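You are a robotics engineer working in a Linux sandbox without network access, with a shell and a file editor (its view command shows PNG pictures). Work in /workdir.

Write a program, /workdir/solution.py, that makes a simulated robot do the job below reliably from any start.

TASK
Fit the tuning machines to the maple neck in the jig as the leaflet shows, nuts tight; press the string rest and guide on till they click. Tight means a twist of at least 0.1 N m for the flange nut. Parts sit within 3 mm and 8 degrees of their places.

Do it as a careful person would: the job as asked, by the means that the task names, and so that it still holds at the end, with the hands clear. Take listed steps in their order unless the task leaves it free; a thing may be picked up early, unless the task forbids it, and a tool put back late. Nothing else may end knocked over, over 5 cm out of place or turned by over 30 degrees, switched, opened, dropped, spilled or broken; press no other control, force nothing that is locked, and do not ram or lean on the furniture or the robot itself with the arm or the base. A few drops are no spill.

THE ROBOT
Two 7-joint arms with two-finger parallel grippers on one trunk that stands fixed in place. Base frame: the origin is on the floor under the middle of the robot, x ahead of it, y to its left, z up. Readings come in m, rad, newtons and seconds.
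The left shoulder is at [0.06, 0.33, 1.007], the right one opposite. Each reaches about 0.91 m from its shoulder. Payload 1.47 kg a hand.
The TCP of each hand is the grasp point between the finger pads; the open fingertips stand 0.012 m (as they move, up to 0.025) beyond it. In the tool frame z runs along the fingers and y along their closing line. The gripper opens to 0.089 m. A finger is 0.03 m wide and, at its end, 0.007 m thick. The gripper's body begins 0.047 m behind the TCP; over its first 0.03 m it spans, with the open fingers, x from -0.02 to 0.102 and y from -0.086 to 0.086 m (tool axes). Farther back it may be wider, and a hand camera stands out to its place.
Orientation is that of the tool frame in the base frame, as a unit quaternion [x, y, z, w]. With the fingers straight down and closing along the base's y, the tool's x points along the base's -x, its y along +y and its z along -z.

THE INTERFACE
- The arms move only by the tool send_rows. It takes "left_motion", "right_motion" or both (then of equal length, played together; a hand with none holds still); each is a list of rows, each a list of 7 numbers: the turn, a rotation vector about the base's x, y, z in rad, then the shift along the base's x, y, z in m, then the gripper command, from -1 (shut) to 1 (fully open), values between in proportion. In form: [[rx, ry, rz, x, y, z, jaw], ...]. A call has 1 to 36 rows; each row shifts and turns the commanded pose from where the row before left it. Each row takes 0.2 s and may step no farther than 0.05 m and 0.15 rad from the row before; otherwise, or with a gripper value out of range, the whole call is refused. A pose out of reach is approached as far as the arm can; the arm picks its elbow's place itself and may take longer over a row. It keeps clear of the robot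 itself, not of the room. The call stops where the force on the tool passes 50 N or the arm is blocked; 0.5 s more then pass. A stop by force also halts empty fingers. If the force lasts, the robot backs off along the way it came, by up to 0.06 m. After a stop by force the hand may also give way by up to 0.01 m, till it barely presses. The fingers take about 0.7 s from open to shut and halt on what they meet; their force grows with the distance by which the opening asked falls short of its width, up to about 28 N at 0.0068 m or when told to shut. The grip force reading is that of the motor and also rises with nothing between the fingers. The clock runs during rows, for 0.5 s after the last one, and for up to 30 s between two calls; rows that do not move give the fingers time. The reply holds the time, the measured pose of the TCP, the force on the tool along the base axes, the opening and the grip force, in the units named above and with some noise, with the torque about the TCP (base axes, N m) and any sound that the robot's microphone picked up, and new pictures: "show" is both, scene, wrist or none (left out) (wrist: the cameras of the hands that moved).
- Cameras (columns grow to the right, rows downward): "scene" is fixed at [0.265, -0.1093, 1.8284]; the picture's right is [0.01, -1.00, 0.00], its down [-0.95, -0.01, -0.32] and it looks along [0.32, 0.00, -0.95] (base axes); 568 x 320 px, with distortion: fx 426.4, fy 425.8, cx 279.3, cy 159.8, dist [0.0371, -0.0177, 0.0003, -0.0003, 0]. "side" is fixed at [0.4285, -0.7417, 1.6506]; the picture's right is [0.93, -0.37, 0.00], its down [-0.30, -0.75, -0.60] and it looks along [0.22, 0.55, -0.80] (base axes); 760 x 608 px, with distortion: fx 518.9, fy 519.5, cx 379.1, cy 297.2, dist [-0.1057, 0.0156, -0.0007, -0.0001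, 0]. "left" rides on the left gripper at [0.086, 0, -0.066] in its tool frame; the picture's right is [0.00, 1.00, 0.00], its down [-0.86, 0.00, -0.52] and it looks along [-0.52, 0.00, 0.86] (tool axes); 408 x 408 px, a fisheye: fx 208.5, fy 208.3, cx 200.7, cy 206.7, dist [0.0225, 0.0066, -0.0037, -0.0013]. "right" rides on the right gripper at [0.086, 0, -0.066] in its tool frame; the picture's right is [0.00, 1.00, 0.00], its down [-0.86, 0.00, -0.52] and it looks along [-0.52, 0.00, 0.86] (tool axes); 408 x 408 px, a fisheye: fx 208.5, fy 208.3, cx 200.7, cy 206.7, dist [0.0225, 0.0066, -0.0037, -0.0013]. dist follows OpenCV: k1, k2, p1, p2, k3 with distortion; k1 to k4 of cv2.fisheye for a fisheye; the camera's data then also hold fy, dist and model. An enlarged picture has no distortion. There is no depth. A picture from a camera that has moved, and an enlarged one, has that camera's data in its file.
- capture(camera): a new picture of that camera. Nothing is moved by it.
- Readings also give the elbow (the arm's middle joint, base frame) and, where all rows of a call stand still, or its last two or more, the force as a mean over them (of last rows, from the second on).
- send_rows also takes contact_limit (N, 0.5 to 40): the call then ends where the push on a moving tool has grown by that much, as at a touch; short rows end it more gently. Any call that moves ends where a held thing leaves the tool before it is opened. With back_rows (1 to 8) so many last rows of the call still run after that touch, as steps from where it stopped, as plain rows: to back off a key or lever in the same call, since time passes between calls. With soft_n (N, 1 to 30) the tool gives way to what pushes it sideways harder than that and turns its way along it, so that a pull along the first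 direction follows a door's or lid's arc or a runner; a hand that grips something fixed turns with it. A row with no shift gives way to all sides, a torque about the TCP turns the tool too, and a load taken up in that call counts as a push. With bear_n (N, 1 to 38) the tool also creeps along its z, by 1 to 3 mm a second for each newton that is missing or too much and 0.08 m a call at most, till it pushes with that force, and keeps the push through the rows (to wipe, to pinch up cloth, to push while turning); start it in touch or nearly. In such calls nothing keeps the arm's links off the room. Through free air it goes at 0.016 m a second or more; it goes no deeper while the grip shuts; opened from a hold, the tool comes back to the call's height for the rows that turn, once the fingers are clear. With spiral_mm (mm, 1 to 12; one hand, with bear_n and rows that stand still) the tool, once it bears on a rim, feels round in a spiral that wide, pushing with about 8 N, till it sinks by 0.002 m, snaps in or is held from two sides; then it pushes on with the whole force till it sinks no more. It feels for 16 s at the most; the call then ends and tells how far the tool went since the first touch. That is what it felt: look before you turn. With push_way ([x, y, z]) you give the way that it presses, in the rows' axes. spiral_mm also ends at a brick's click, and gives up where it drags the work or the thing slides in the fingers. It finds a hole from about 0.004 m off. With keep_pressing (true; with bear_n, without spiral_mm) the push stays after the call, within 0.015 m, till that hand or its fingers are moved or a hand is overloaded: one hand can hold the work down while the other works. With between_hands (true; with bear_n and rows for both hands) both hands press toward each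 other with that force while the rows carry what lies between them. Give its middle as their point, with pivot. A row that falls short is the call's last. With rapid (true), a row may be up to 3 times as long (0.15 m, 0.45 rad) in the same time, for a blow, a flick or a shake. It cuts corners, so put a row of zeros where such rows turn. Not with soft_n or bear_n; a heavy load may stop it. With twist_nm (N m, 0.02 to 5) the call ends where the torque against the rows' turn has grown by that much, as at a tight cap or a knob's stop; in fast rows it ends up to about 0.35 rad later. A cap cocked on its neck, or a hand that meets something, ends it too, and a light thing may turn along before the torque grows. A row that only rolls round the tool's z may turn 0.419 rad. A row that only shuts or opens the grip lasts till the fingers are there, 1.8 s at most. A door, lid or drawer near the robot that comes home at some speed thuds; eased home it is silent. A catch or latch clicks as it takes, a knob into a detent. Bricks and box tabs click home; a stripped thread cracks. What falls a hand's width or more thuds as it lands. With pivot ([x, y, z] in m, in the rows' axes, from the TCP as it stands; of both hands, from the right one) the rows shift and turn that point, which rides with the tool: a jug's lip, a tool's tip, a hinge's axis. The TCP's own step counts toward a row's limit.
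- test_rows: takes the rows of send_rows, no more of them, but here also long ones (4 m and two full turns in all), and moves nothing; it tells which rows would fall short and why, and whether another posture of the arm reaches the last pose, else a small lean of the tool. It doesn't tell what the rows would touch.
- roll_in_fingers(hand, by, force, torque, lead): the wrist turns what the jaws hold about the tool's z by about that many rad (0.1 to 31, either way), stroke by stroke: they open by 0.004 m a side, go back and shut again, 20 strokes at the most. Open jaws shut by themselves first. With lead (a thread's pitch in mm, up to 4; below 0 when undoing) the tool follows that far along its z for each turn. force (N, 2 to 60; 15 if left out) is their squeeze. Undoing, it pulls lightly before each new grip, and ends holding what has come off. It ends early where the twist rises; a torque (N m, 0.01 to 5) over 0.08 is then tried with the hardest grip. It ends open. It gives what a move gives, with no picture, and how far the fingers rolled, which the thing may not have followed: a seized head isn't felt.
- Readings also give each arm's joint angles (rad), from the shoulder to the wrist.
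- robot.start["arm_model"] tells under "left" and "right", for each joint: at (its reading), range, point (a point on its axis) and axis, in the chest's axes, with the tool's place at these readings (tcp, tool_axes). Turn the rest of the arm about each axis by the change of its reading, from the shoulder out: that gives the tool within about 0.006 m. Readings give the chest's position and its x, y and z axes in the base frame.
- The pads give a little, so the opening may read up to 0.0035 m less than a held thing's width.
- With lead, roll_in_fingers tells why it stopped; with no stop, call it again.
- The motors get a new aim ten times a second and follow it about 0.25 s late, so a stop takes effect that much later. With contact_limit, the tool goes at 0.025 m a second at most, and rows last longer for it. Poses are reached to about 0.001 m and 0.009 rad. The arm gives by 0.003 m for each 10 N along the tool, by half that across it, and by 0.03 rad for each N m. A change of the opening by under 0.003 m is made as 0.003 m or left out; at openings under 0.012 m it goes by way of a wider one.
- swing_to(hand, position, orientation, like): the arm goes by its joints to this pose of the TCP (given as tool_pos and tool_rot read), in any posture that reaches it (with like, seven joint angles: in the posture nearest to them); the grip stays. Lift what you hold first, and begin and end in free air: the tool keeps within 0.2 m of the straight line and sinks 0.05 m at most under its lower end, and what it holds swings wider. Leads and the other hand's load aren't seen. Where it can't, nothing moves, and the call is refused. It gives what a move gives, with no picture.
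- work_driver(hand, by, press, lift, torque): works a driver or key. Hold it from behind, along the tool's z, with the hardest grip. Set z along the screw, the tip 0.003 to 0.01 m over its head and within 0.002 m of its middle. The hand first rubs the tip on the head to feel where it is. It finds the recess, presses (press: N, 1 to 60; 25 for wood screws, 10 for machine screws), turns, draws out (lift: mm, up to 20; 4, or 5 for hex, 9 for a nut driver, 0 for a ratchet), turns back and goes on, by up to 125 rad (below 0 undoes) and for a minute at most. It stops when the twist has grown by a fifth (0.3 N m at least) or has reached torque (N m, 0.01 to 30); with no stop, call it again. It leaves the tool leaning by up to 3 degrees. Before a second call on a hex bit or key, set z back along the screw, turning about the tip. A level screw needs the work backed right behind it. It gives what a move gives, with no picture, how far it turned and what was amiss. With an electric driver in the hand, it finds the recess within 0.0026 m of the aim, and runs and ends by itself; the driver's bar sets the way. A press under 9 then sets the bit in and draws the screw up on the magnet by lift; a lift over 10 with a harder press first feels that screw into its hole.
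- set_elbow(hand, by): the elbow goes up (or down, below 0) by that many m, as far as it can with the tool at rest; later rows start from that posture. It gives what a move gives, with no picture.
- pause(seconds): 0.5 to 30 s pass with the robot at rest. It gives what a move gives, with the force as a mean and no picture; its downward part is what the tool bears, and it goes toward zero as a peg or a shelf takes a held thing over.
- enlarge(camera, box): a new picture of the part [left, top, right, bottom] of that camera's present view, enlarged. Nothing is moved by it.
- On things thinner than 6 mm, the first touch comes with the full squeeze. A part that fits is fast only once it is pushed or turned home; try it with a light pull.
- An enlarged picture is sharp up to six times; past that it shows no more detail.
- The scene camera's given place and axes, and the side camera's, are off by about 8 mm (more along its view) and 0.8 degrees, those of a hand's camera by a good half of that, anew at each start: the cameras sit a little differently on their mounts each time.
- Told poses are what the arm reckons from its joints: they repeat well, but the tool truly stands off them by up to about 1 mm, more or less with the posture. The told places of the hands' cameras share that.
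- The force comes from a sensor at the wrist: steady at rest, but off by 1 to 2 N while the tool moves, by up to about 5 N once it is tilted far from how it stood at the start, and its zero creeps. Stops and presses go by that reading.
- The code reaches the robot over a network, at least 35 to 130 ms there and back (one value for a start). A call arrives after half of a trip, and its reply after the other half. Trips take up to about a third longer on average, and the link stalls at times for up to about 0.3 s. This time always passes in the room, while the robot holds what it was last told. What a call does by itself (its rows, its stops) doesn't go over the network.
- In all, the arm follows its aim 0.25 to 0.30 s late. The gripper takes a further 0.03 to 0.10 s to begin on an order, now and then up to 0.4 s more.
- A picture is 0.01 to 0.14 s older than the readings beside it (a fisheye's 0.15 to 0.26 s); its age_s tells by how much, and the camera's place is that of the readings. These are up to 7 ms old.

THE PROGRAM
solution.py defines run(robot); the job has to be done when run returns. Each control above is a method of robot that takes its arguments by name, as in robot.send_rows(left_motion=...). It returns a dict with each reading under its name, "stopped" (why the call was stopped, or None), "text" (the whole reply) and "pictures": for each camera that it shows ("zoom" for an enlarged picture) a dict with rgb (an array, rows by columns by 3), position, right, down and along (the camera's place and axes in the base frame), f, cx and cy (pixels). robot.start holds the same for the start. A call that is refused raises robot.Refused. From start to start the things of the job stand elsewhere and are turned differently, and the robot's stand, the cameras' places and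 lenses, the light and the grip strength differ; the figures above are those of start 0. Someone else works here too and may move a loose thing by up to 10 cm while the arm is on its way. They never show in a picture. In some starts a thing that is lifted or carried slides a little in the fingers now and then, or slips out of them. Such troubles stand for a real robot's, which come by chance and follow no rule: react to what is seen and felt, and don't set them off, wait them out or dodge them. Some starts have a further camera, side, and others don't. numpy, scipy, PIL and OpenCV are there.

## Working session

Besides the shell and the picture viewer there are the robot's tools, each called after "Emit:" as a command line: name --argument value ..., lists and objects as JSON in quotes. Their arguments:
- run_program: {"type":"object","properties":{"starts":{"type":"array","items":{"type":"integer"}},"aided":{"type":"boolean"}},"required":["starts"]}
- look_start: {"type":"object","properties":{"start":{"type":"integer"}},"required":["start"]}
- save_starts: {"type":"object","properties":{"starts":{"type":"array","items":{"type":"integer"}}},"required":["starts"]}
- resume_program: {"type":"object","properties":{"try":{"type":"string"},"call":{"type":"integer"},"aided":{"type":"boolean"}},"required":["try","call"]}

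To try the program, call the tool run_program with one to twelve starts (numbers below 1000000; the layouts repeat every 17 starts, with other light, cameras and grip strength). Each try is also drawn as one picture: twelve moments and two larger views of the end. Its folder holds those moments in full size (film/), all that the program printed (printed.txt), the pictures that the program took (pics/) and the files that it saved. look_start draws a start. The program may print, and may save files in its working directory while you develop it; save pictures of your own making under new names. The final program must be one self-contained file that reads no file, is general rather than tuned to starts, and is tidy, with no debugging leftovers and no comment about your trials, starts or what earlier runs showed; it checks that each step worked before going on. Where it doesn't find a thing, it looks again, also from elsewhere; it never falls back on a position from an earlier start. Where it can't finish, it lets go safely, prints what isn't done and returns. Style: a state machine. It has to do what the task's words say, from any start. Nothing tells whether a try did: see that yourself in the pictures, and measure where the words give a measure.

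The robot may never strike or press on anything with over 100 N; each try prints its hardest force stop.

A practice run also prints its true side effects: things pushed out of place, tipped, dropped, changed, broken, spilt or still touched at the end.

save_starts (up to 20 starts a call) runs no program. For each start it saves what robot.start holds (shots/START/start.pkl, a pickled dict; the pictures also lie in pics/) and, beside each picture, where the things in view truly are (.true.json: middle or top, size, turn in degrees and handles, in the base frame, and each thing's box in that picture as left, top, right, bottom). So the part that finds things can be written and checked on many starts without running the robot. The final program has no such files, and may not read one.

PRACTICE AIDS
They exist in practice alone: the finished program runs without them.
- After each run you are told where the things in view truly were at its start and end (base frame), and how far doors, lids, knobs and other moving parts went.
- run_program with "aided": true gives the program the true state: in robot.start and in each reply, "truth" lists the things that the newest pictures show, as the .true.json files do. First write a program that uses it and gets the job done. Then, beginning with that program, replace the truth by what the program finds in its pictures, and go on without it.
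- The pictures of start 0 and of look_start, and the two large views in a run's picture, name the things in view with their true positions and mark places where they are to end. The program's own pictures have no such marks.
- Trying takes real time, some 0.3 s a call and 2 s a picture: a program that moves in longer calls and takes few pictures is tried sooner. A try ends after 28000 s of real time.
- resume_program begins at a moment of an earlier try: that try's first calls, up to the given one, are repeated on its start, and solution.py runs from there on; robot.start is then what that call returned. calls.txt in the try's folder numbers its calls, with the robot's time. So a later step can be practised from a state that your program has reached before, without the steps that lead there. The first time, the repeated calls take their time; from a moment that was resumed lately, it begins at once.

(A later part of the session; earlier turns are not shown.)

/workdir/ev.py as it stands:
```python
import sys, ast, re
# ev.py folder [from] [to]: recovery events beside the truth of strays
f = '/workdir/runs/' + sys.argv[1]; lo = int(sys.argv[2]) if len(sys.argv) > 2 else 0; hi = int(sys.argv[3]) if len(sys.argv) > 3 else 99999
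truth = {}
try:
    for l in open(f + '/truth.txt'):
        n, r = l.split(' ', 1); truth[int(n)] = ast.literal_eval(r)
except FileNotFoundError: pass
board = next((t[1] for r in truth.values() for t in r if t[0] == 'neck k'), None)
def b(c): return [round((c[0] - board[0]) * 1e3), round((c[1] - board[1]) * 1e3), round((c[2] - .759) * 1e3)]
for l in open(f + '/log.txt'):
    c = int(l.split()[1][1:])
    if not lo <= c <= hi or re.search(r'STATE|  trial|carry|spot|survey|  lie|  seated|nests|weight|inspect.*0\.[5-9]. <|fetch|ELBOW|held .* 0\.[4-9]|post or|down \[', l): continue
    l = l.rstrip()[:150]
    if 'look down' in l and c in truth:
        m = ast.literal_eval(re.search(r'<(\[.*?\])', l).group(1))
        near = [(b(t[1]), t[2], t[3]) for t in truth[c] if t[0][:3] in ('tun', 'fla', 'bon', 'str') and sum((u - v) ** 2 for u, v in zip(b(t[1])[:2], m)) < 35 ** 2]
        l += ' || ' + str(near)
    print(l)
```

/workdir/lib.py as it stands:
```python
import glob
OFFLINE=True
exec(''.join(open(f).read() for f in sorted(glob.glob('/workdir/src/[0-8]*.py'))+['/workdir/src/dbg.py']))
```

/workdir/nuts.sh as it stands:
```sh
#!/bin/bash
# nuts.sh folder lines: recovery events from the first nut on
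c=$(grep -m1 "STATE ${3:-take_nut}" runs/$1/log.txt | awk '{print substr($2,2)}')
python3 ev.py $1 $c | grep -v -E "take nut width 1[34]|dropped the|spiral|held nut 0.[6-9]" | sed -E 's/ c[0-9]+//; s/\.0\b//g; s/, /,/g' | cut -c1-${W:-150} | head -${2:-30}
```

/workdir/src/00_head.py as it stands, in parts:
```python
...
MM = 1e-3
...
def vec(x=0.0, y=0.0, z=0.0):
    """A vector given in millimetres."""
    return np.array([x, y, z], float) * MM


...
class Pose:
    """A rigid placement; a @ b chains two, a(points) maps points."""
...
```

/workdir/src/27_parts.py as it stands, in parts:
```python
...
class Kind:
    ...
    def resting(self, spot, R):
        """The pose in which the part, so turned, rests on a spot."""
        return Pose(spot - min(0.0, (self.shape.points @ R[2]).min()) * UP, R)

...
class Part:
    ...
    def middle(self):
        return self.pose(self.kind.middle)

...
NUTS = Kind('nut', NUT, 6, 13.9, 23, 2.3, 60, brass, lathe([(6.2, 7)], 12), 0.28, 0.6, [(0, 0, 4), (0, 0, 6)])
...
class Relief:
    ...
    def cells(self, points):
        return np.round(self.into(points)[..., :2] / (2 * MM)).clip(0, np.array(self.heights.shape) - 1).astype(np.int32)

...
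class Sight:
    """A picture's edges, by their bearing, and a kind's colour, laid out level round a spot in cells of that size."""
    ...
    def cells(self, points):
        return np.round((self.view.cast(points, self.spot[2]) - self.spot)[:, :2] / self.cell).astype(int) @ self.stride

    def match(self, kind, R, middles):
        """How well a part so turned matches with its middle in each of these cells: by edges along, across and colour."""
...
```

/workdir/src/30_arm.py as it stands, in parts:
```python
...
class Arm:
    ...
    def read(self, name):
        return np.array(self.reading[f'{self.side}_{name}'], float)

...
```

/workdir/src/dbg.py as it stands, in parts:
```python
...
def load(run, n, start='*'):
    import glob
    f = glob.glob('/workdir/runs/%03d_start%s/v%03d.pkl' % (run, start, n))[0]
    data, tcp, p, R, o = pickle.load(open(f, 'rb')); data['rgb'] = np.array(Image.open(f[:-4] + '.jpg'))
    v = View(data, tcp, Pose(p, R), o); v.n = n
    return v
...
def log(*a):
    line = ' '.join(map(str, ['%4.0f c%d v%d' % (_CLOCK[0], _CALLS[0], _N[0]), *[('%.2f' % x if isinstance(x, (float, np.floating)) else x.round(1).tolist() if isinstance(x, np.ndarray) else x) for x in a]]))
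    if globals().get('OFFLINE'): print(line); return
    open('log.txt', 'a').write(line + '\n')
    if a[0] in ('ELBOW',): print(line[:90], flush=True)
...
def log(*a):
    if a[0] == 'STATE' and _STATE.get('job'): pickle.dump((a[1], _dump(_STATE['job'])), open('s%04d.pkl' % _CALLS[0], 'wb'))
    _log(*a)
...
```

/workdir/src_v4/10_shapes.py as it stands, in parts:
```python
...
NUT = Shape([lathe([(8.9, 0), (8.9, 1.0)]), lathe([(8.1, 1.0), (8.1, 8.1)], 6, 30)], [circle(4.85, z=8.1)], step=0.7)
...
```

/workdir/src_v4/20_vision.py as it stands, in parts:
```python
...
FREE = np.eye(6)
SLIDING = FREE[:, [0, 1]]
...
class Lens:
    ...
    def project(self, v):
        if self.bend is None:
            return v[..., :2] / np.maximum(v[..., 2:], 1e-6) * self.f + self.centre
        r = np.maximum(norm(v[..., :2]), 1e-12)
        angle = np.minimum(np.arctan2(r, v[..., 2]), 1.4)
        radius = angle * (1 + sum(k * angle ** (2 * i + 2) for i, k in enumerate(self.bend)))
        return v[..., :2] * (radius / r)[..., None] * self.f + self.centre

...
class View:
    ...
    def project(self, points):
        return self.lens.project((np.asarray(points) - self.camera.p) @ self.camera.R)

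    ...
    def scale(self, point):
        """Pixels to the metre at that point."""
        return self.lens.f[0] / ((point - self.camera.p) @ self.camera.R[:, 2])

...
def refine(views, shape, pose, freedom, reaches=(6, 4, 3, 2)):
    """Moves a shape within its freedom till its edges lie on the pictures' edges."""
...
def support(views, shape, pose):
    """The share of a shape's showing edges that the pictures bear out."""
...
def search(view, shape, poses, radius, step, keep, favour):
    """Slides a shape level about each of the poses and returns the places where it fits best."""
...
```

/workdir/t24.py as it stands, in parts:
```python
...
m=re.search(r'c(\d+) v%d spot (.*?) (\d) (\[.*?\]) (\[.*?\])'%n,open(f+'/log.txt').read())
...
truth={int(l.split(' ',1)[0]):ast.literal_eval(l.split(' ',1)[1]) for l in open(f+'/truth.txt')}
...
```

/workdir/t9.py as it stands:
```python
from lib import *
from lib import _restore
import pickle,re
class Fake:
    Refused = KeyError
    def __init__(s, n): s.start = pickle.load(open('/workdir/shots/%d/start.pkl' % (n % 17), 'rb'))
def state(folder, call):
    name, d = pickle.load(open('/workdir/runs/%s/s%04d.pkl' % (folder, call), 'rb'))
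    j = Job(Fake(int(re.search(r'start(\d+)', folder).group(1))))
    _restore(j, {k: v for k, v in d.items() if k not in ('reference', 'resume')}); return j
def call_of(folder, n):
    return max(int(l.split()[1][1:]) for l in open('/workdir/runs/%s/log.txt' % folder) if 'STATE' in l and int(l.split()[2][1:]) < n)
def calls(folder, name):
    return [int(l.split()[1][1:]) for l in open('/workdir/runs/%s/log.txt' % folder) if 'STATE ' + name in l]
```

View /tmp/m.jpg

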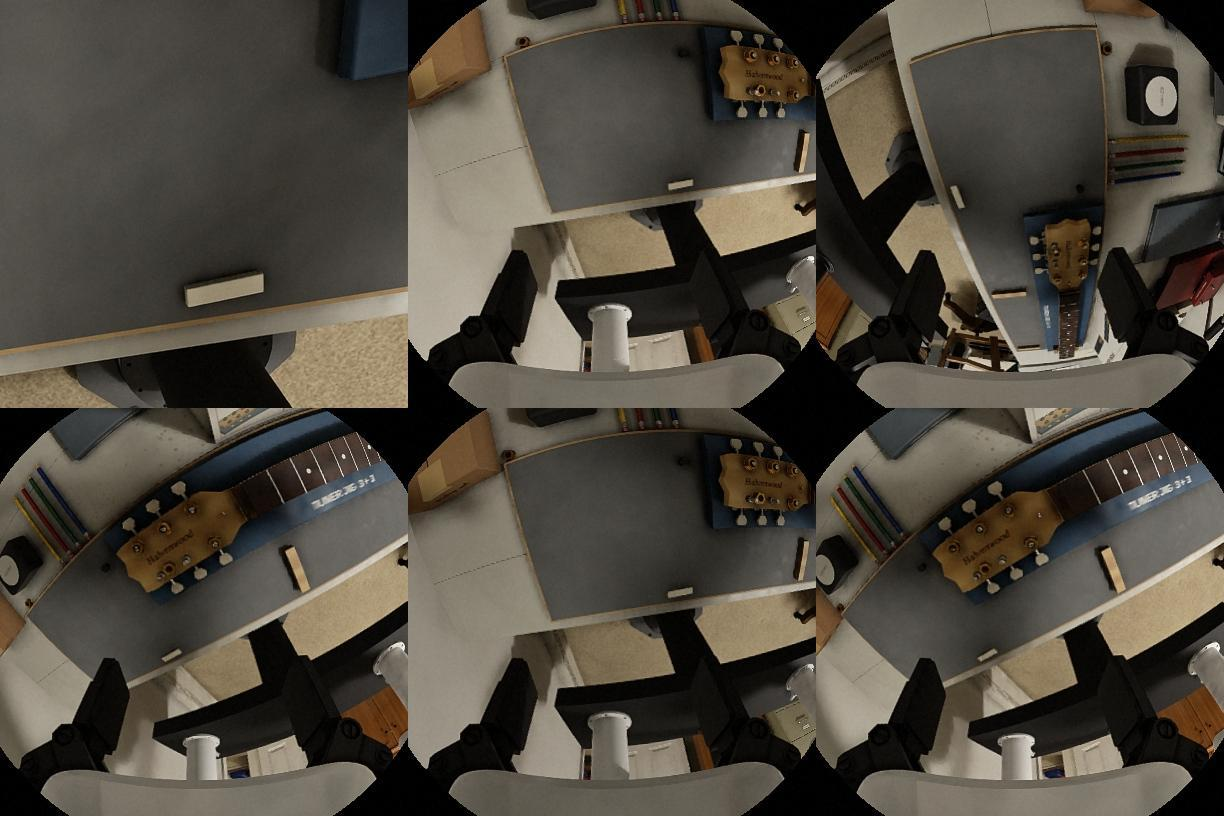

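View /workdir/runs/041_start130/film.png

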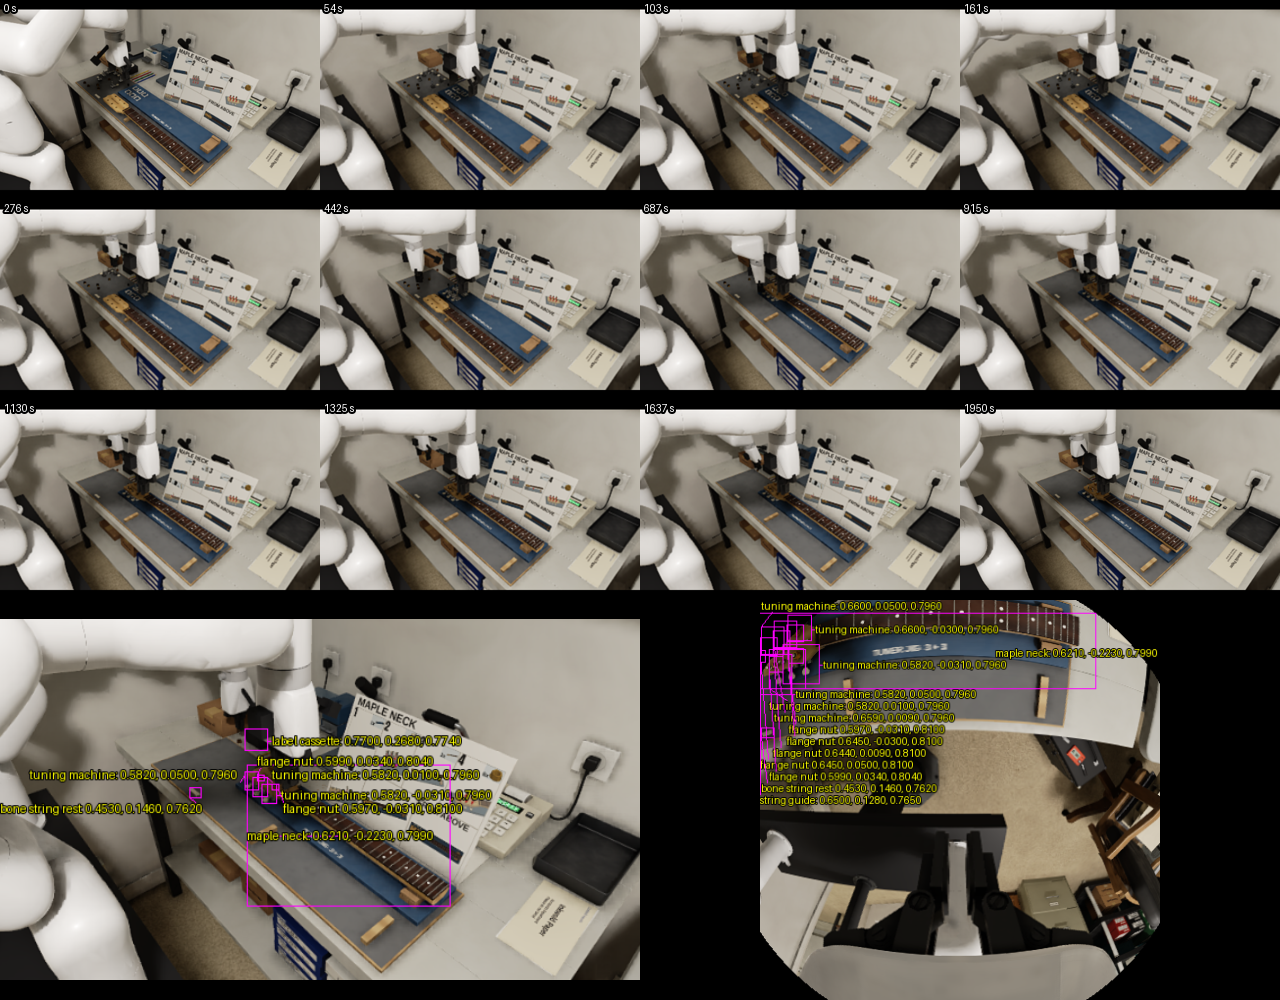

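```bash
cd /workdir; for s in 119 124 128 132 123 125; do echo == $s; grep -B4 -A1 "not between" runs/041_start$s/log.txt | grep -v -E "  trial|STATE|spot|ELBOW" | cut -c1-170 | head -14; done
```

```text
== 119
 887 c427 v125 look down nut 0.28 <[137.8, 258.1, 11.7] yaw -76.9 tilt 143.9> gap 0.98
 891 c429 v126 inspect nut  0.84 0.89 <[-52.5, 430.3, 0.0] yaw 29.9 tilt 0.0>
 891 c429 v126 fetch nut effort 5.09 least 4.34
 902 c433 v126 take nut width 0.00 winding 64.05 lean 24.00 miss [0.1, 0.3, 0.1]
 902 c433 v126 TROUBLE the nut is not between the fingers
== 124
 636 c309 v89 survey [0, 5, 0, 1, 1]
 642 c311 v90 inspect nut  0.86 0.85 <[-46.7, 304.7, 0.0] yaw 2.7 tilt 0.0>
 642 c311 v90 fetch nut effort 1.55 least 1.33
 656 c315 v90 take nut width 0.00 winding -11.50 lean 0.00 miss [0.4, 0.5, -0.1]
 656 c315 v90 TROUBLE the nut is not between the fingers
== 128
 745 c367 v105 survey [0, 6, 1, 0, 3]
 751 c369 v106 inspect nut  0.89 0.81 <[60.0, 225.3, 0.0] yaw 2.0 tilt 0.0>
 751 c369 v106 fetch nut effort 2.40 least 1.85
 762 c373 v106 take nut width 0.00 winding -10.46 lean 8.00 miss [0.1, 0.3, 0.2]
 762 c373 v106 TROUBLE the nut is not between the fingers
== 132
 559 c281 v83 survey [0, 6, 0, 1, 2]
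 565 c283 v84 inspect nut  0.89 0.84 <[2.5, 318.9, 0.0] yaw 32.1 tilt 0.0>
 565 c283 v84 fetch nut effort 1.58 least 1.33
 580 c287 v84 take nut width 0.00 winding 20.20 lean 0.00 miss [-0.1, 0.2, 0.0]
 580 c287 v84 TROUBLE the nut is not between the fingers
== 123
== 125
```

```bash
cd /workdir; for s in 119 123 132; do echo == $s; W=170 ./nuts.sh 041_start$s 400 | grep -v -E "look down nut 0\.[0-2].*\|\| \[\]|hunt" | head -36; done
```

```text
== 119
 816 v108 TROUBLE the nut has slipped out of the fingers
 902 v126 take nut width 0.00 winding 64.05 lean 24.00 miss [0.1,0.3,0.1]
 902 v126 TROUBLE the nut is not between the fingers
 928 v134 look down nut 0.35 <[38.2,12.9,63.2] yaw 121.9 tilt 138.3> gap 0.38 || []
 942 v137 look down nut 0.12 <[-135.7,331.3,6.2] yaw 17.4 tilt 114.7> gap -2.25 || [([-134,312,3],151,90)]
 956 v140 look down nut 0.12 <[8.3,155.3,52.1] yaw -174.6 tilt 151.3> gap 5.73 || [([16,140,37],90,0)]
 963 v141 look down nut 0.33 <[41.3,11.7,59.5] yaw 128.1 tilt 139.9> gap -3.73 || []
1011 v148 DROPPED nut  <[55,170,129.3] yaw 165.2 tilt 156>
1041 v158 look down nut 0.27 <[65.4,255.5,8.7] yaw -167.2 tilt 167.3> gap -0.81 || [([68,254,8],150,104)]
1063 v163 look down nut 0.40 <[59.6,10.8,67.6] yaw -105.4 tilt 154.6> gap 4.86 || []
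1084 v164 DROPPED nut  <[44.8,170.6,117] yaw 165.2 tilt 156>
1125 v177 look down nut 0.31 <[65.3,255.3,7.1] yaw -159.2 tilt 172.4> gap -1.95 || [([68,254,8],151,104),([56,257,9],-8,50)]
1132 v178 look down nut 0.38 <[35.2,12.6,77.9] yaw 126.6 tilt 137.1> gap 14.71 || []
1155 v179 DROPPED nut slow <[74.9,105.7,99.5] yaw 165.7 tilt 156>
1180 v188 look down nut 0.77 <[79.4,100.1,47.4] yaw 84.4 tilt 0.4> gap 6.39 || [([94,100,37],-90,0),([65,130,49],-173,102),([79,100,51],145,0)]
1190 v188 take nut width 15.90 winding -2.15 lean 16.00 miss [0.2,-0.2,-0.3]
1192 v188 rescue hold <[2.4,5.2,26.4] yaw 65.1 tilt 164.4> pitch 12 tilt 3.60
1206 v188 put down nut <[100,225,0.6] yaw 110.8 tilt 3.6> [0.1,-0.2,0.9]
1233 v197 look down nut 0.64 <[64.2,133.9,48.6] yaw 108.1 tilt 100.8> gap -1.25 || [([94,140,37],-90,0),([64,130,49],-173,102)]
1239 v199 look down nut 0.59 <[64,133.9,49.1] yaw 104.1 tilt 98.2> gap -0.81 || [([94,140,37],-90,0),([64,130,49],-173,102)]
1239 v199 TROUBLE the nut cannot be got at
1268 v209 look down nut 0.32 <[66.9,136.4,47.6] yaw -141.3 tilt 161.1> gap -3.62 || [([94,140,37],-90,0),([64,130,49],-173,102)]
1285 v213 look down nut 0.49 <[68.3,13.5,70.4] yaw 56.2 tilt 110> gap 8.36 || []
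1289 v214 look down nut 0.44 <[63.5,10.2,60.3] yaw -66.2 tilt 120.4> gap -2.17 || []
1301 v217 look down nut 0.34 <[65.6,255.6,9.8] yaw 174.1 tilt 156.7> gap -0.61 || [([68,254,8],151,104),([56,257,9],-8,50)]
1373 v230 look down nut 0.33 <[62.3,138.4,45.4] yaw -121.1 tilt 149.8> gap -6.25 || [([94,140,37],-90,0),([59,132,49],-172,102)]
1379 v231 look down nut 0.31 <[39,8.8,52] yaw -161.7 tilt 166.5> gap -9.65 || []
1409 v237 look down nut 0.30 <[65.7,255.3,9.2] yaw -65.1 tilt 159.5> gap -1.06 || [([68,254,8],151,104),([56,257,9],-8,50)]
1415 v238 look down nut 0.51 <[68.8,12.6,68.6] yaw 56.3 tilt 109.3> gap 6.56 || []
1420 v239 look down nut 0.52 <[69.2,13.5,68.9] yaw 51.6 tilt 106.1> gap 7.22 || []
1499 v254 look down nut 0.36 <[36.2,12.6,67.3] yaw 147 tilt 134.2> gap 4.04 || []
1511 v257 look down nut 0.32 <[65.6,255.7,9.8] yaw -121.7 tilt 157> gap -0.54 || [([68,254,8],151,104),([56,257,9],-8,50)]
1516 v258 inspect nut  0.79 0.38 <[63.6,255.8,0] yaw 90.3 tilt 0>
1525 v261 look down nut 0.41 <[56.8,257.2,7.8] yaw 91.8 tilt 156> gap -2.69 || [([68,254,8],151,104),([56,257,9],-8,50)]
1525 v261 TROUBLE the nut is not where it seemed to be
1572 v274 look down nut 0.62 <[58.1,255.7,6.2] yaw -142.1 tilt 50.3> gap -0.59 || [([68,254,8],151,104),([56,257,9],-8,50)]
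== 123
 654 v90 DROPPED nut  <[-15.3,243,75.2] yaw -171.6 tilt 172>
 668 v95 inspect nut  0.84 0.25 <[-41.4,263.7,0] yaw 37.4 tilt 0>
 680 v98 look down nut 0.65 <[-40.8,262.7,8.6] yaw -178.4 tilt 178.5> gap 0.31 || [([-41,263,4],122,180)]
 694 v101 look down nut 0.56 <[-40.7,262.6,8.7] yaw -178 tilt 177.2> gap 0.27 || [([-41,263,4],122,180)]
 707 v101 take nut width 16.50 winding 30.27 lean 0.00 miss [-0.1,0.3,-0.1]
 709 v101 rescue hold <[7.5,-0.8,-19] yaw -5.9 tilt 1.5> pitch 68 tilt 110.55
 717 v101 put down nut <[40,225,9.7] yaw 169.3 tilt 110.5> [-0.4,-0.6,0.9]
 811 v112 DROPPED nut slow <[27.3,68.6,94.6] yaw 135.1 tilt 180>
 842 v122 look down nut 0.27 <[46.6,224.4,12.1] yaw 83.4 tilt 142.3> gap 0.81 || [([42,225,8],86,102)]
 871 v128 look down nut 0.43 <[25.6,73,46.4] yaw 19.6 tilt 161.8> gap -4.66 || [([15,60,37],90,0),([16,100,37],90,0),([25,73,45],-135,0)]
 897 v134 look down nut 0.23 <[82,63.4,41.8] yaw 159.7 tilt 35.6> gap -4.38 || [([94,60,37],-90,0),([79,60,51],-59,0)]
 926 v135 DROPPED nut  <[-25,108.9,100.7] yaw 135.1 tilt 180>
 958 v145 look down nut 0.58 <[-37.2,130.8,8.8] yaw 114.2 tilt 176.2> gap 0.23 || [([-37,131,4],-126,180)]
 973 v148 look down nut 0.66 <[-37,131,8.2] yaw 174 tilt 178> gap -0.19 || [([-37,131,4],-126,180)]
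 989 v148 take nut width 17.50 winding -87.93 lean 0.00 miss [-0.2,0.2,-0.4]
 991 v148 rescue hold <[-2.8,6,-19.3] yaw 120.9 tilt 2> pitch 68 tilt 113.01
1010 v148 put down nut <[80,245,9.6] yaw -66.8 tilt 113> [-0.8,0.3,0.7]
1045 v158 look down nut 0.28 <[81.9,246.5,5.1] yaw -8.2 tilt 30.3> gap 0.62 || [([81,245,8],-34,104)]
1058 v161 look down nut 0.27 <[43.9,224.6,8.2] yaw 19.8 tilt 123.1> gap -2.69 || [([42,225,8],86,102)]
1158 v179 look down nut 0.25 <[79.5,245.3,7.1] yaw -50.2 tilt 158.7> gap -3.36 || [([81,245,8],-34,104)]
1188 v185 look down nut 0.29 <[47,224.8,12.1] yaw 98.5 tilt 148.4> gap 1.04 || [([42,225,8],86,102)]
1209 v189 inspect nut  0.44 0.30 <[76.7,246.5,0] yaw 85.5 tilt 0>
1219 v192 look down nut 0.25 <[79.9,245.2,10.6] yaw -150 tilt 147.9> gap -0.11 || [([81,245,8],-34,104)]
1219 v192 TROUBLE the nut is not where it seemed to be
1282 v208 look down nut 0.25 <[42,227.1,4.6] yaw 14.3 tilt 30.6> gap 0.09 || [([42,225,8],86,102)]
1296 v211 look down nut 0.23 <[80,245.3,10.6] yaw 146.5 tilt 150.2> gap -0.01 || [([81,245,8],-34,104)]
1302 v212 inspect nut  0.36 0.34 <[38.5,226.7,0] yaw 45.8 tilt 0>
1313 v215 look down nut 0.31 <[44.3,225.1,10.7] yaw 27 tilt 116.3> gap 0.69 || [([42,225,8],86,102)]
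1313 v215 TROUBLE the nut is not where it seemed to be
1346 v225 look down nut 0.17 <[84.8,50.7,47.8] yaw 136.2 tilt 159.7> gap -3.53 || [([94,60,37],-90,0),([79,60,51],-59,0)]
1378 v231 look down nut 0.27 <[80.2,245.6,10.8] yaw -163.7 tilt 148.4> gap 0.05 || [([81,245,8],-34,104)]
1391 v234 look down nut 0.28 <[44.1,224.4,7.3] yaw 24.2 tilt 121.8> gap -3.19 || [([42,225,8],86,102)]
1391 v234 TROUBLE no nut is to be seen
1407 v239 inspect nut  0.61 0.26 <[79.2,245,0] yaw 42.3 tilt 0>
1416 v242 look down nut 0.29 <[83.3,243.6,9.6] yaw 111.4 tilt 119.2> gap -0.72 || [([81,245,8],-34,104)]
1416 v242 TROUBLE the nut is not where it seemed to be
== 132
 580 v84 take nut width 0.00 winding 20.20 lean 0.00 miss [-0.1,0.2,0]
 580 v84 TROUBLE the nut is not between the fingers
 617 v89 DROPPED nut slow <[68.7,160.4,95.7] yaw 164.6 tilt 180>
 646 v99 look down nut 0.64 <[67.7,165.2,42.1] yaw -45.4 tilt 0.7> gap 0.95 || [([68,165,45],-46,0)]
 660 v102 look down nut 0.66 <[67.7,165.2,42.1] yaw 14.6 tilt 0.5> gap 1.06 || [([68,165,45],-46,0)]
 672 v102 take nut width 15.90 winding -9.07 lean 0.00 miss [-0.3,-0.2,0.7]
 674 v102 rescue hold <[-0.1,0.1,27.2] yaw 126.2 tilt 179.5> pitch 0 tilt 0.46
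 684 v102 put down nut <[80,225,0.1] yaw -15.7 tilt 0.5> [-0.5,-0.1,1.1]
 821 v119 DROPPED nut  <[31.2,59.5,125.1] yaw 135 tilt 180>
 849 v129 look down nut 0.64 <[-22.3,75,8.3] yaw 126.8 tilt 178.2> gap 0.01 || [([-22,75,4],126,180)]
 864 v132 look down nut 0.50 <[-22.8,75.1,8.6] yaw -174.3 tilt 170.6> gap -0.63 || [([-22,75,4],126,180)]
 882 v132 take nut width 16.30 winding -128.01 lean 0.00 miss [-0.5,-0.2,0.4]
 884 v132 rescue hold <[-5.4,11.3,-18.9] yaw 118 tilt 1.8> pitch 68 tilt 110.72
 906 v132 put down nut <[80,225,9.6] yaw -72.3 tilt 110.7> [-0.3,-0.5,14.8]
 950 v137 DROPPED nut slow <[-15.1,161.3,73.7] yaw 135 tilt 180>
 983 v147 look down nut 0.62 <[-32.8,165.3,8.6] yaw 134.9 tilt 175.4> gap -0.08 || [([-33,166,4],-105,180)]
 996 v150 look down nut 0.69 <[-32.5,165.6,8.1] yaw 15.8 tilt 179.4> gap -0.11 || [([-33,166,4],-105,180)]
1009 v150 take nut width 17.80 winding -112.84 lean 0.00 miss [0.7,0.2,0.2]
1011 v150 rescue hold <[7,-1.9,-19.1] yaw -15 tilt 0.6> pitch 68 tilt 111.39
1024 v150 put down nut <[20,265,10.2] yaw 136.4 tilt 111.4> [-1.1,-3.3,-0.1]
1027 v150 stopped stopped in row 2 (left hand): the arm was blocked (forearm on something outside); the commanded pose is now the measured one
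1027 v150 TROUBLE the left arm was stopped on its way
1031 v150 stopped stopped in row 5 (left hand): the arm was blocked; the commanded pose is now the measured one
1031 v150 TROUBLE the left arm was stopped on its way
1032 v150 stopped stopped in row 3 (left hand): the arm was blocked (forearm on something outside); the commanded pose is now the measured one
1032 v150 TROUBLE the left arm was stopped on its way
1044 v155 inspect nut  0.84 0.28 <[88.2,217,0] yaw 97.8 tilt 0>
1054 v158 look down nut 0.56 <[88.5,216.6,8.4] yaw 120.8 tilt 176.5> gap -0.13 || [([89,216,4],-60,180)]
1067 v161 look down nut 0.60 <[88.7,216.9,8.1] yaw 61.9 tilt 175.3> gap -0.59 || [([89,216,4],-60,180)]
1067 v161 TROUBLE the nut is not where it seemed to be
1102 v171 look down nut 0.28 <[21.3,259.1,8.7] yaw 4.6 tilt 125.2> gap -1.89 || [([21,260,8],43,102)]
1145 v180 look down nut 0.56 <[88.6,216.8,8] yaw 61.3 tilt 178.3> gap -0.31 || [([89,216,4],-60,180)]
1159 v183 look down nut 0.58 <[88.7,216.9,8] yaw -61.4 tilt 177> gap -0.45 || [([89,216,4],-60,180)]
```

```bash
cd /workdir; cat t23.py t24.py; python3 - <<'E'
import ast
for s,c in ((119,429),(124,311),(128,369),(132,283)):
    tr={}
    for l in open(f'/workdir/runs/041_start{s}/truth.txt'):
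        n,r=l.split(' ',1); tr[int(n)]=[tuple(t[1]) for t in ast.literal_eval(r) if t[0]=='flange']
    ks=sorted(tr); a=max((k for k in ks if c-12<k<=c),key=lambda k:len(tr[k])); b=max((k for k in ks if c+4<k<c+22),key=lambda k:len(tr[k]))
    print(s,'gone',set(tr[a])-set(tr[b]),'new',set(tr[b])-set(tr[a]))
E
```

```text
# regression of look-downs against the truth:  t23.py run part/of [starts]
from t9 import *
import lib,sys,ast,time,os
lib.log=lambda *a:None
run=int(sys.argv[1]); part,of=map(int,sys.argv[2].split('/')); k=0; CNT={}
for f in sorted(glob.glob('runs/%03d_start*'%run)):
    folder=os.path.basename(f); st=int(folder.split('start')[1])
    if len(sys.argv)>3 and str(st) not in sys.argv[3:]: continue
    truth={int(l.split(' ',1)[0]):ast.literal_eval(l.split(' ',1)[1]) for l in open(f+'/truth.txt')}
    if not any(t[0]=='neck k' for r in truth.values() for t in r): continue
    L=open(f+'/log.txt').read().split('\n')
    for i,l in enumerate(L):
        m=re.search(r'c(\d+) v(\d+) spot (.*?) (\d) (\[.*?\]) (\[.*?\])',l)
        if not m: continue
        if os.environ.get('NEAR'):
            jb=[t for t in truth.get(int(m.group(1)),[]) if t[0][:3] in('fla','str','bon') and not 0.8085<t[1][2]<0.812]
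            b0=next(t[1] for r in truth.values() for t in r if t[0]=='neck k'); sp=np.array(eval(m.group(5)))[:2]*MM+b0[:2]
            nr=[t for t in jb if norm(np.array(t[1][:2])-sp)<0.033]
            key=(st,tuple(nr[0][1])) if nr else (st,0); CNT[key]=CNT.get(key,0)+1
            if CNT[key]>2: continue
        k+=1
        if k%of!=part: continue
        c,n,name,cnt=int(m.group(1)),int(m.group(2)),m.group(3),int(m.group(4))
        old=next(x for x in L[i:] if 'look down' in x).split('<')[0].split()[-1]
        j=state(folder,call_of(folder,n)); kind={'tuner':TUNERS,'nut':NUTS,'string guide':GUIDES,'string rest':RESTS}[name]
        spot=j.board(np.array(eval(m.group(5)))*MM); mat=np.array(eval(m.group(6)))
        ground = Relief(j.board, [(NECK, j.neck), (PLATE, j.jig), (BOARD, j.board)]); spot=np.r_[spot[:2],ground.under(spot)]
        alike=[p.placed for p in j.fitted if p.kind.name==name]
        views=[load(run,x,st).without(alike).behind((NECK,j.neck.raised(-2*MM)),*alike) for x in range(n-cnt+1,n+1)]
        t=time.time(); s=identify(views,kind,spot,ground,mat)
        key={'tuner':'tun','nut':'fla','string guide':'str','string rest':'bon'}[name]
        T=[t_ for t_ in truth.get(c,[]) if t_[0][:3]==key]
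        d=[(round(norm(np.array(t_[1])-s.middle)*1e3),t_[3],round(norm((np.array(t_[1])-spot)[:2])*1e3)) for t_ in T]
        near=min(d,default=(99,0,99)); ok=near[0]<6 and abs(near[1]-s.pose.tilt)<18
        print(st,n,name,'old',old,'new %.2f'%s.merit,'OK' if ok else 'xx','miss',near[0],'tilt',near[1],round(s.pose.tilt),'nearest to spot',min([x[2] for x in d],default=99),'%.0fs'%(time.time()-t),flush=True)
# one look-down in detail: t24.py run start view
from t9 import *
import lib,sys,ast
run,st,n=map(int,sys.argv[1:4]); folder='%03d_start%d'%(run,st); f='runs/'+folder
m=re.search(r'c(\d+) v%d spot (.*?) (\d) (\[.*?\]) (\[.*?\])'%n,open(f+'/log.txt').read())
c,name,cnt=int(m.group(1)),m.group(2),int(m.group(3))
j=state(folder,call_of(folder,n)); kind={'tuner':TUNERS,'nut':NUTS,'string guide':GUIDES,'string rest':RESTS}[name]
spot=j.board(np.array(eval(m.group(4)))*MM); mat=np.array(eval(m.group(5)))
ground = Relief(j.board, [(NECK, j.neck), (PLATE, j.jig), (BOARD, j.board)]); spot=np.r_[spot[:2],ground.under(spot)]
alike=[p.placed for p in j.fitted if p.kind.name==name]
views=[load(run,x,st).without(alike).behind((NECK,j.neck.raised(-2*MM)),*alike) for x in range(n-cnt+1,n+1)]
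s=identify(views,kind,spot,ground,mat)
truth={int(l.split(' ',1)[0]):ast.literal_eval(l.split(' ',1)[1]) for l in open(f+'/truth.txt')}
print([t for t in truth[c] if norm((np.array(t[1])-spot)[:2])<0.05])
Image.fromarray(np.hstack([overlay(v,s.placed,sc=1.0) for v in views])).save('/tmp/m.jpg',quality=92)
119 gone {(0.613, 0.29, 0.763)} new {(0.701, 0.247, 0.763)}
124 gone {(0.468, 0.215, 0.763)} new {(0.519, 0.175, 0.763)}
128 gone {(0.675, 0.135, 0.763)} new {(0.725, 0.201, 0.763)}
132 gone {(0.518, 0.179, 0.763)} new {(0.575, 0.112, 0.763)}
```

```bash
cd /workdir; export OMP_NUM_THREADS=1 OPENBLAS_NUM_THREADS=1; cat lib.py | head -20; (NEAR=1 python3 t23.py 41 0/2 119 123 132 125 > /tmp/a.txt &  NEAR=1 python3 t23.py 41 1/2 119 123 132 125 > /tmp/b.txt; wait); sort -n -k1 -k2 /tmp/a.txt /tmp/b.txt
```

```text
import glob
OFFLINE=True
exec(''.join(open(f).read() for f in sorted(glob.glob('/workdir/src/[0-8]*.py'))+['/workdir/src/dbg.py']))
119 118 nut old 0.11 new 0.12 xx miss 111 tilt 0 176 nearest to spot 113 4s
119 120 nut old 0.07 new 0.07 xx miss 243 tilt 0 125 nearest to spot 237 3s
119 158 nut old 0.27 new 0.62 OK miss 2 tilt 104 103 nearest to spot 1 4s
119 177 nut old 0.31 new 0.53 OK miss 0 tilt 50 54 nearest to spot 7 3s
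119 188 nut old 0.77 new 0.77 OK miss 1 tilt 0 0 nearest to spot 4 2s
119 197 nut old 0.64 new 0.64 OK miss 2 tilt 102 101 nearest to spot 3 2s
119 199 nut old 0.59 new 0.60 OK miss 2 tilt 102 102 nearest to spot 1 2s
119 230 nut old 0.33 new 0.63 OK miss 1 tilt 102 100 nearest to spot 11 2s
119 279 nut old 0.41 new 0.40 xx miss 11 tilt 0 153 nearest to spot 5 2s
119 288 nut old 0.46 new 0.64 OK miss 1 tilt 102 99 nearest to spot 6 2s
119 307 nut old 0.63 new 0.63 OK miss 1 tilt 180 178 nearest to spot 13 3s
119 310 nut old 0.56 new 0.58 OK miss 1 tilt 180 171 nearest to spot 1 3s
119 320 nut old 0.08 new 0.63 OK miss 2 tilt 175 175 nearest to spot 17 3s
119 331 nut old 0.54 new 0.62 OK miss 2 tilt 175 173 nearest to spot 2 3s
119 363 nut old 0.56 new 0.61 OK miss 2 tilt 180 178 nearest to spot 10 3s
119 366 nut old 0.60 new 0.65 OK miss 2 tilt 180 178 nearest to spot 1 3s
123 98 nut old 0.65 new 0.65 OK miss 0 tilt 180 179 nearest to spot 1 3s
123 101 nut old 0.56 new 0.57 OK miss 1 tilt 180 177 nearest to spot 0 3s
123 122 nut old 0.27 new 0.29 xx miss 1 tilt 102 28 nearest to spot 4 3s
123 125 nut old 0.14 new 0.14 xx miss 127 tilt 0 157 nearest to spot 116 5s
123 128 nut old 0.43 new 0.48 OK miss 1 tilt 0 1 nearest to spot 5 3s
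123 131 nut old 0.13 new 0.15 xx miss 160 tilt 0 75 nearest to spot 146 3s
123 145 nut old 0.58 new 0.59 OK miss 0 tilt 180 176 nearest to spot 2 3s
123 148 nut old 0.66 new 0.66 OK miss 0 tilt 180 178 nearest to spot 0 3s
123 158 nut old 0.28 new 0.28 xx miss 0 tilt 104 31 nearest to spot 3 3s
123 161 nut old 0.27 new 0.49 OK miss 1 tilt 102 101 nearest to spot 7 3s
123 179 nut old 0.25 new 0.26 xx miss 2 tilt 104 17 nearest to spot 6 3s
125 94 nut old 0.17 new 0.17 xx miss 102 tilt 0 59 nearest to spot 127 3s
125 97 nut old 0.65 new 0.64 OK miss 0 tilt 0 0 nearest to spot 4 3s
125 100 nut old 0.63 new 0.63 OK miss 0 tilt 0 1 nearest to spot 0 3s
125 133 nut old 0.64 new 0.63 OK miss 1 tilt 135 134 nearest to spot 6 4s
125 136 nut old 0.70 new 0.70 OK miss 2 tilt 135 134 nearest to spot 1 3s
125 146 nut old 0.20 new 0.27 xx miss 66 tilt 0 158 nearest to spot 101 4s
125 157 nut old 0.33 new 0.61 OK miss 1 tilt 104 104 nearest to spot 6 4s
125 183 nut old 0.31 new 0.60 OK miss 1 tilt 104 104 nearest to spot 3 4s
125 224 nut old 0.66 new 0.66 OK miss 0 tilt 0 0 nearest to spot 2 3s
132 99 nut old 0.64 new 0.63 OK miss 2 tilt 0 1 nearest to spot 1 4s
132 102 nut old 0.66 new 0.66 OK miss 2 tilt 0 1 nearest to spot 1 4s
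132 129 nut old 0.64 new 0.68 OK miss 1 tilt 180 176 nearest to spot 5 3s
132 132 nut old 0.50 new 0.51 OK miss 2 tilt 180 170 nearest to spot 1 3s
132 147 nut old 0.62 new 0.62 OK miss 2 tilt 180 175 nearest to spot 2 3s
132 150 nut old 0.69 new 0.69 OK miss 2 tilt 180 179 nearest to spot 2 3s
132 158 nut old 0.56 new 0.56 OK miss 1 tilt 180 175 nearest to spot 1 3s
132 161 nut old 0.60 new 0.62 OK miss 1 tilt 180 175 nearest to spot 1 3s
132 171 nut old 0.28 new 0.65 OK miss 1 tilt 102 102 nearest to spot 0 3s
132 174 nut old 0.20 new 0.20 xx miss 96 tilt 180 166 nearest to spot 67 3s
132 177 nut old 0.01 new 0.02 xx miss 104 tilt 0 137 nearest to spot 103 3s
```

```bash
cd /workdir; export OMP_NUM_THREADS=1 OPENBLAS_NUM_THREADS=1; python3 t24.py 41 123 158 | tail -24 | cut -c1-150; cp /tmp/m.jpg /tmp/m1.jpg; python3 - <<'E'
from t9 import *
ims=[]
for n in (156,157,158,120,121,122):
    v=load(41,n,123); p=np.array([0.465+0.081,-0.09+0.245,0.767]) if n>150 else np.array([0.465+0.042,-0.09+0.225,0.767])
    u=v.project(p).astype(int); im=v.rgb[max(0,u[1]-60):u[1]+60,max(0,u[0]-60):u[0]+60]
    ims.append(cv2.resize((np.clip(im/255.,0,1)**0.7*255).astype(np.uint8),(360,360),interpolation=cv2.INTER_CUBIC))
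Image.fromarray(np.vstack([np.hstack(ims[:3]),np.hstack(ims[3:])])).save('/tmp/m.jpg',quality=92)
E
```

```text
   0 c0 v0   trial 0.27 0.81 <[546.6, 156.8, 763.5] yaw -7.5 tilt 31.1>
   0 c0 v0   trial 0.28 0.81 <[546.6, 156.9, 763.7] yaw -8.3 tilt 31.1>
   0 c0 v0   trial 0.21 0.86 <[544.9, 157.8, 765.1] yaw -18.2 tilt 41.0>
   0 c0 v0   trial 0.24 0.69 <[544.8, 155.7, 768.3] yaw -94.2 tilt 147.4>
   0 c0 v0   trial 0.20 0.86 <[546.1, 155.0, 760.9] yaw 10.6 tilt 3.5>
   0 c0 v0   trial 0.20 0.72 <[548.5, 154.3, 771.0] yaw 61.6 tilt 163.8>
   0 c0 v0   trial 0.20 0.64 <[546.1, 154.8, 768.2] yaw 130.7 tilt 163.2>
   0 c0 v0   trial 0.21 0.75 <[549.2, 154.0, 771.7] yaw 106.9 tilt 157.5>
   0 c0 v0   trial 0.23 0.78 <[546.6, 155.0, 763.9] yaw -7.1 tilt 19.6>
   0 c0 v0   trial 0.23 0.81 <[548.6, 153.2, 768.9] yaw 50.7 tilt 151.2>
   0 c0 v0   trial 0.25 0.64 <[544.6, 155.7, 766.5] yaw -114.7 tilt 159.4>
   0 c0 v0   trial 0.25 0.69 <[544.4, 156.4, 768.0] yaw 165.4 tilt 166.1>
   0 c0 v0   trial 0.22 0.67 <[547.2, 153.8, 768.3] yaw 19.0 tilt 133.5>
   0 c0 v0   trial 0.23 0.61 <[544.5, 155.9, 765.8] yaw 147.7 tilt 175.4>
   0 c0 v0   trial 0.24 0.56 <[547.3, 154.8, 769.7] yaw 20.3 tilt 127.6>
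   0 c0 v0   trial 0.22 0.64 <[548.4, 153.5, 767.5] yaw 0.1 tilt 155.2>
   0 c0 v0   trial 0.21 0.56 <[547.1, 154.8, 769.7] yaw 12.0 tilt 131.7>
   0 c0 v0   trial 0.22 0.64 <[545.4, 155.6, 766.2] yaw 166.0 tilt 167.3>
   0 c0 v0   trial 0.22 0.61 <[545.4, 155.6, 766.2] yaw -171.7 tilt 167.5>
   0 c0 v0   trial 0.25 0.64 <[544.4, 155.8, 764.4] yaw -117.1 tilt 155.3>
   0 c0 v0   trial 0.25 0.64 <[544.3, 155.8, 765.6] yaw -115.6 tilt 157.7>
   0 c0 v0   trial 0.25 0.67 <[544.4, 155.8, 766.3] yaw -114.0 tilt 158.5>
   0 c0 v0   trial 0.26 0.69 <[544.4, 155.7, 766.4] yaw -117.9 tilt 156.9>
[('flange', [0.546, 0.155, 0.767], -34.0, 104), ('flange', [0.507, 0.135, 0.767], 86.0, 102)]
```

View /tmp/m.jpg

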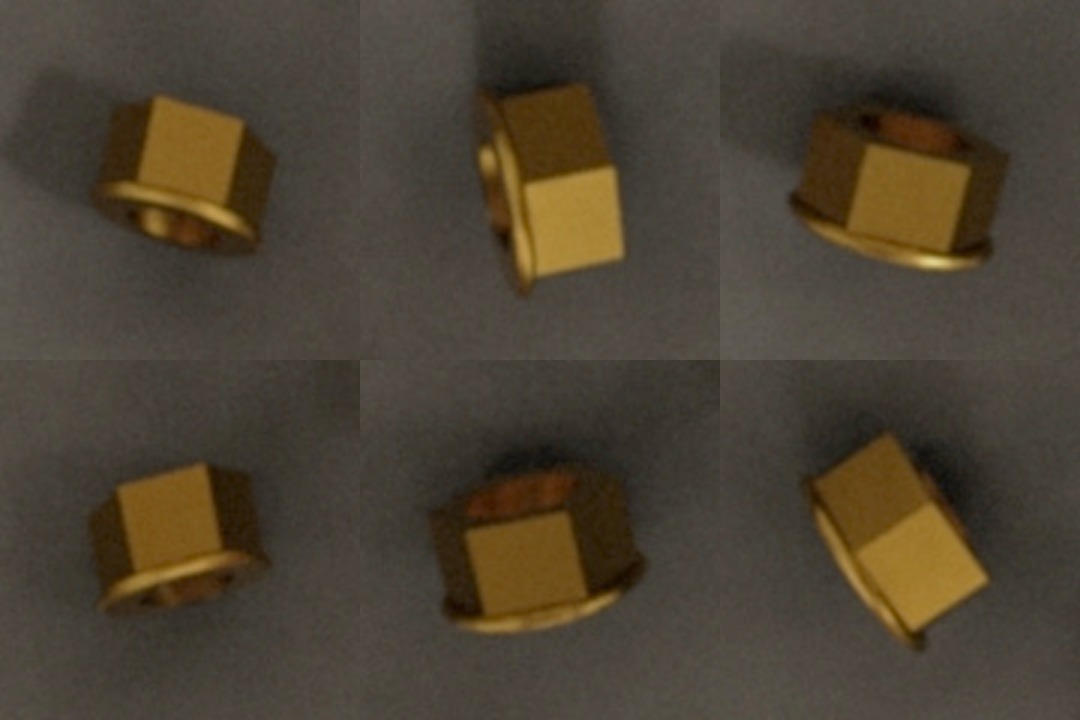

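```bash
cd /workdir; export OMP_NUM_THREADS=1 OPENBLAS_NUM_THREADS=1; cat > t27.py <<'E'
from t9 import *
import lib,sys,ast
lib.log=lambda *a:None
for run,st,n,p in ((41,123,158,(0.546,0.155,0.767)),(41,123,122,(0.507,0.135,0.767)),(41,123,179,(0.546,0.155,0.767))):
    folder='%03d_start%d'%(run,st); f='runs/'+folder
    m=re.search(r'c(\d+) v%d spot (.*?) (\d) (\[.*?\]) (\[.*?\])'%n,open(f+'/log.txt').read())
    cnt=int(m.group(3)); mat=np.array(eval(m.group(5)))
    views=[load(run,x,st) for x in range(n-cnt+1,n+1)]
    fits=[]
    for yaw in range(0,360,15):
        for roll in (0,15,30,45):
            R=Rotation.from_euler('ZXZ',(yaw,103,roll),degrees=True).as_matrix()
            pose=refine(views,NUT,Pose(np.array(p)-R@NUTS.middle,R),FREE,(10,7,5,3))
            fits.append((support(views,NUT,pose),yaw,roll,pose))
    fits.sort(key=lambda f:-f[0]); print(n,[(round(s,2),y,r,q) for s,y,r,q in fits[:2]], 'scale',views[0].scale(np.array(p))*MM)
    pose=fits[0][3]; mid=pose(NUTS.middle)
    print(' single', [round(support([v],NUT,refine([v],NUT,pose,SLIDING)),2) for v in views], [((refine([v],NUT,pose,SLIDING).p-pose.p)*1e3).round(1).tolist() for v in views])
    for cell in (MM,0.4*MM):
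        S=[Sight(v,NUTS,np.array([*mid[:2],0.759+NUTS.middle[2]]),mat,cell) for v in views]
        print(' cell',cell,[np.array(s.match(NUTS,pose.R,s.cells(mid[None]))).ravel().round(2).tolist() for s in S])
    print(' rest height',NUTS.resting(vec(),pose.R)(NUTS.middle)[2]*1e3, mid*1e3)
E
python3 t27.py
```

```text
158 [(0.54, 60, 45, <[543.0, 157.1, 768.0] yaw 166.6 tilt 102.6>), (0.54, 60, 30, <[543.0, 157.1, 768.0] yaw 166.5 tilt 102.6>)] scale 3.4485577148814177
 single [0.62, 0.55, 0.53] [[-0.1, -0.2, 0.0], [0.1, 0.1, 0.0], [-0.0, 0.0, 0.0]]
 cell 0.001 [[0.2, 0.53, 1.0], [0.35, 0.57, 1.0], [0.27, 0.52, 0.92]]
 cell 0.0004 [[0.46, 0.63, 1.0], [0.38, 0.67, 1.0], [0.37, 0.58, 0.92]]
 rest height 7.973056361841563 [546.2218 154.8738 767.1616]
122 [(0.51, 75, 45, <[503.4, 136.5, 768.1] yaw -171.0 tilt 103.0>), (0.51, 90, 15, <[503.4, 136.5, 768.0] yaw -171.0 tilt 102.9>)] scale 3.4245080414887266
 single [0.55, 0.49, 0.6] [[-0.0, -0.1, 0.0], [-0.1, 0.0, 0.0], [0.2, 0.0, 0.0]]
 cell 0.001 [[0.23, 0.48, 1.0], [0.2, 0.67, 1.0], [0.14, 0.72, 1.0]]
 cell 0.0004 [[0.5, 0.7, 1.0], [0.42, 0.71, 0.92], [0.31, 0.78, 1.0]]
 rest height 7.941392246703187 [507.2765 135.6618 767.1636]
179 [(0.51, 75, 15, <[543.0, 156.9, 768.5] yaw 168.8 tilt 103.9>), (0.51, 60, 15, <[543.0, 156.9, 768.3] yaw 167.3 tilt 103.1>)] scale 3.4932071436641015
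 single [0.56, 0.51, 0.52] [[-0.1, 0.0, 0.0], [-0.1, 0.1, 0.0], [0.2, -0.2, 0.0]]
 cell 0.001 [[0.2, 0.59, 1.0], [0.25, 0.48, 0.92], [0.19, 0.52, 1.0]]
 cell 0.0004 [[0.42, 0.73, 1.0], [0.28, 0.52, 1.0], [0.34, 0.71, 1.0]]
 rest height 7.864305500054757 [546.2438 154.7131 767.5296]
```

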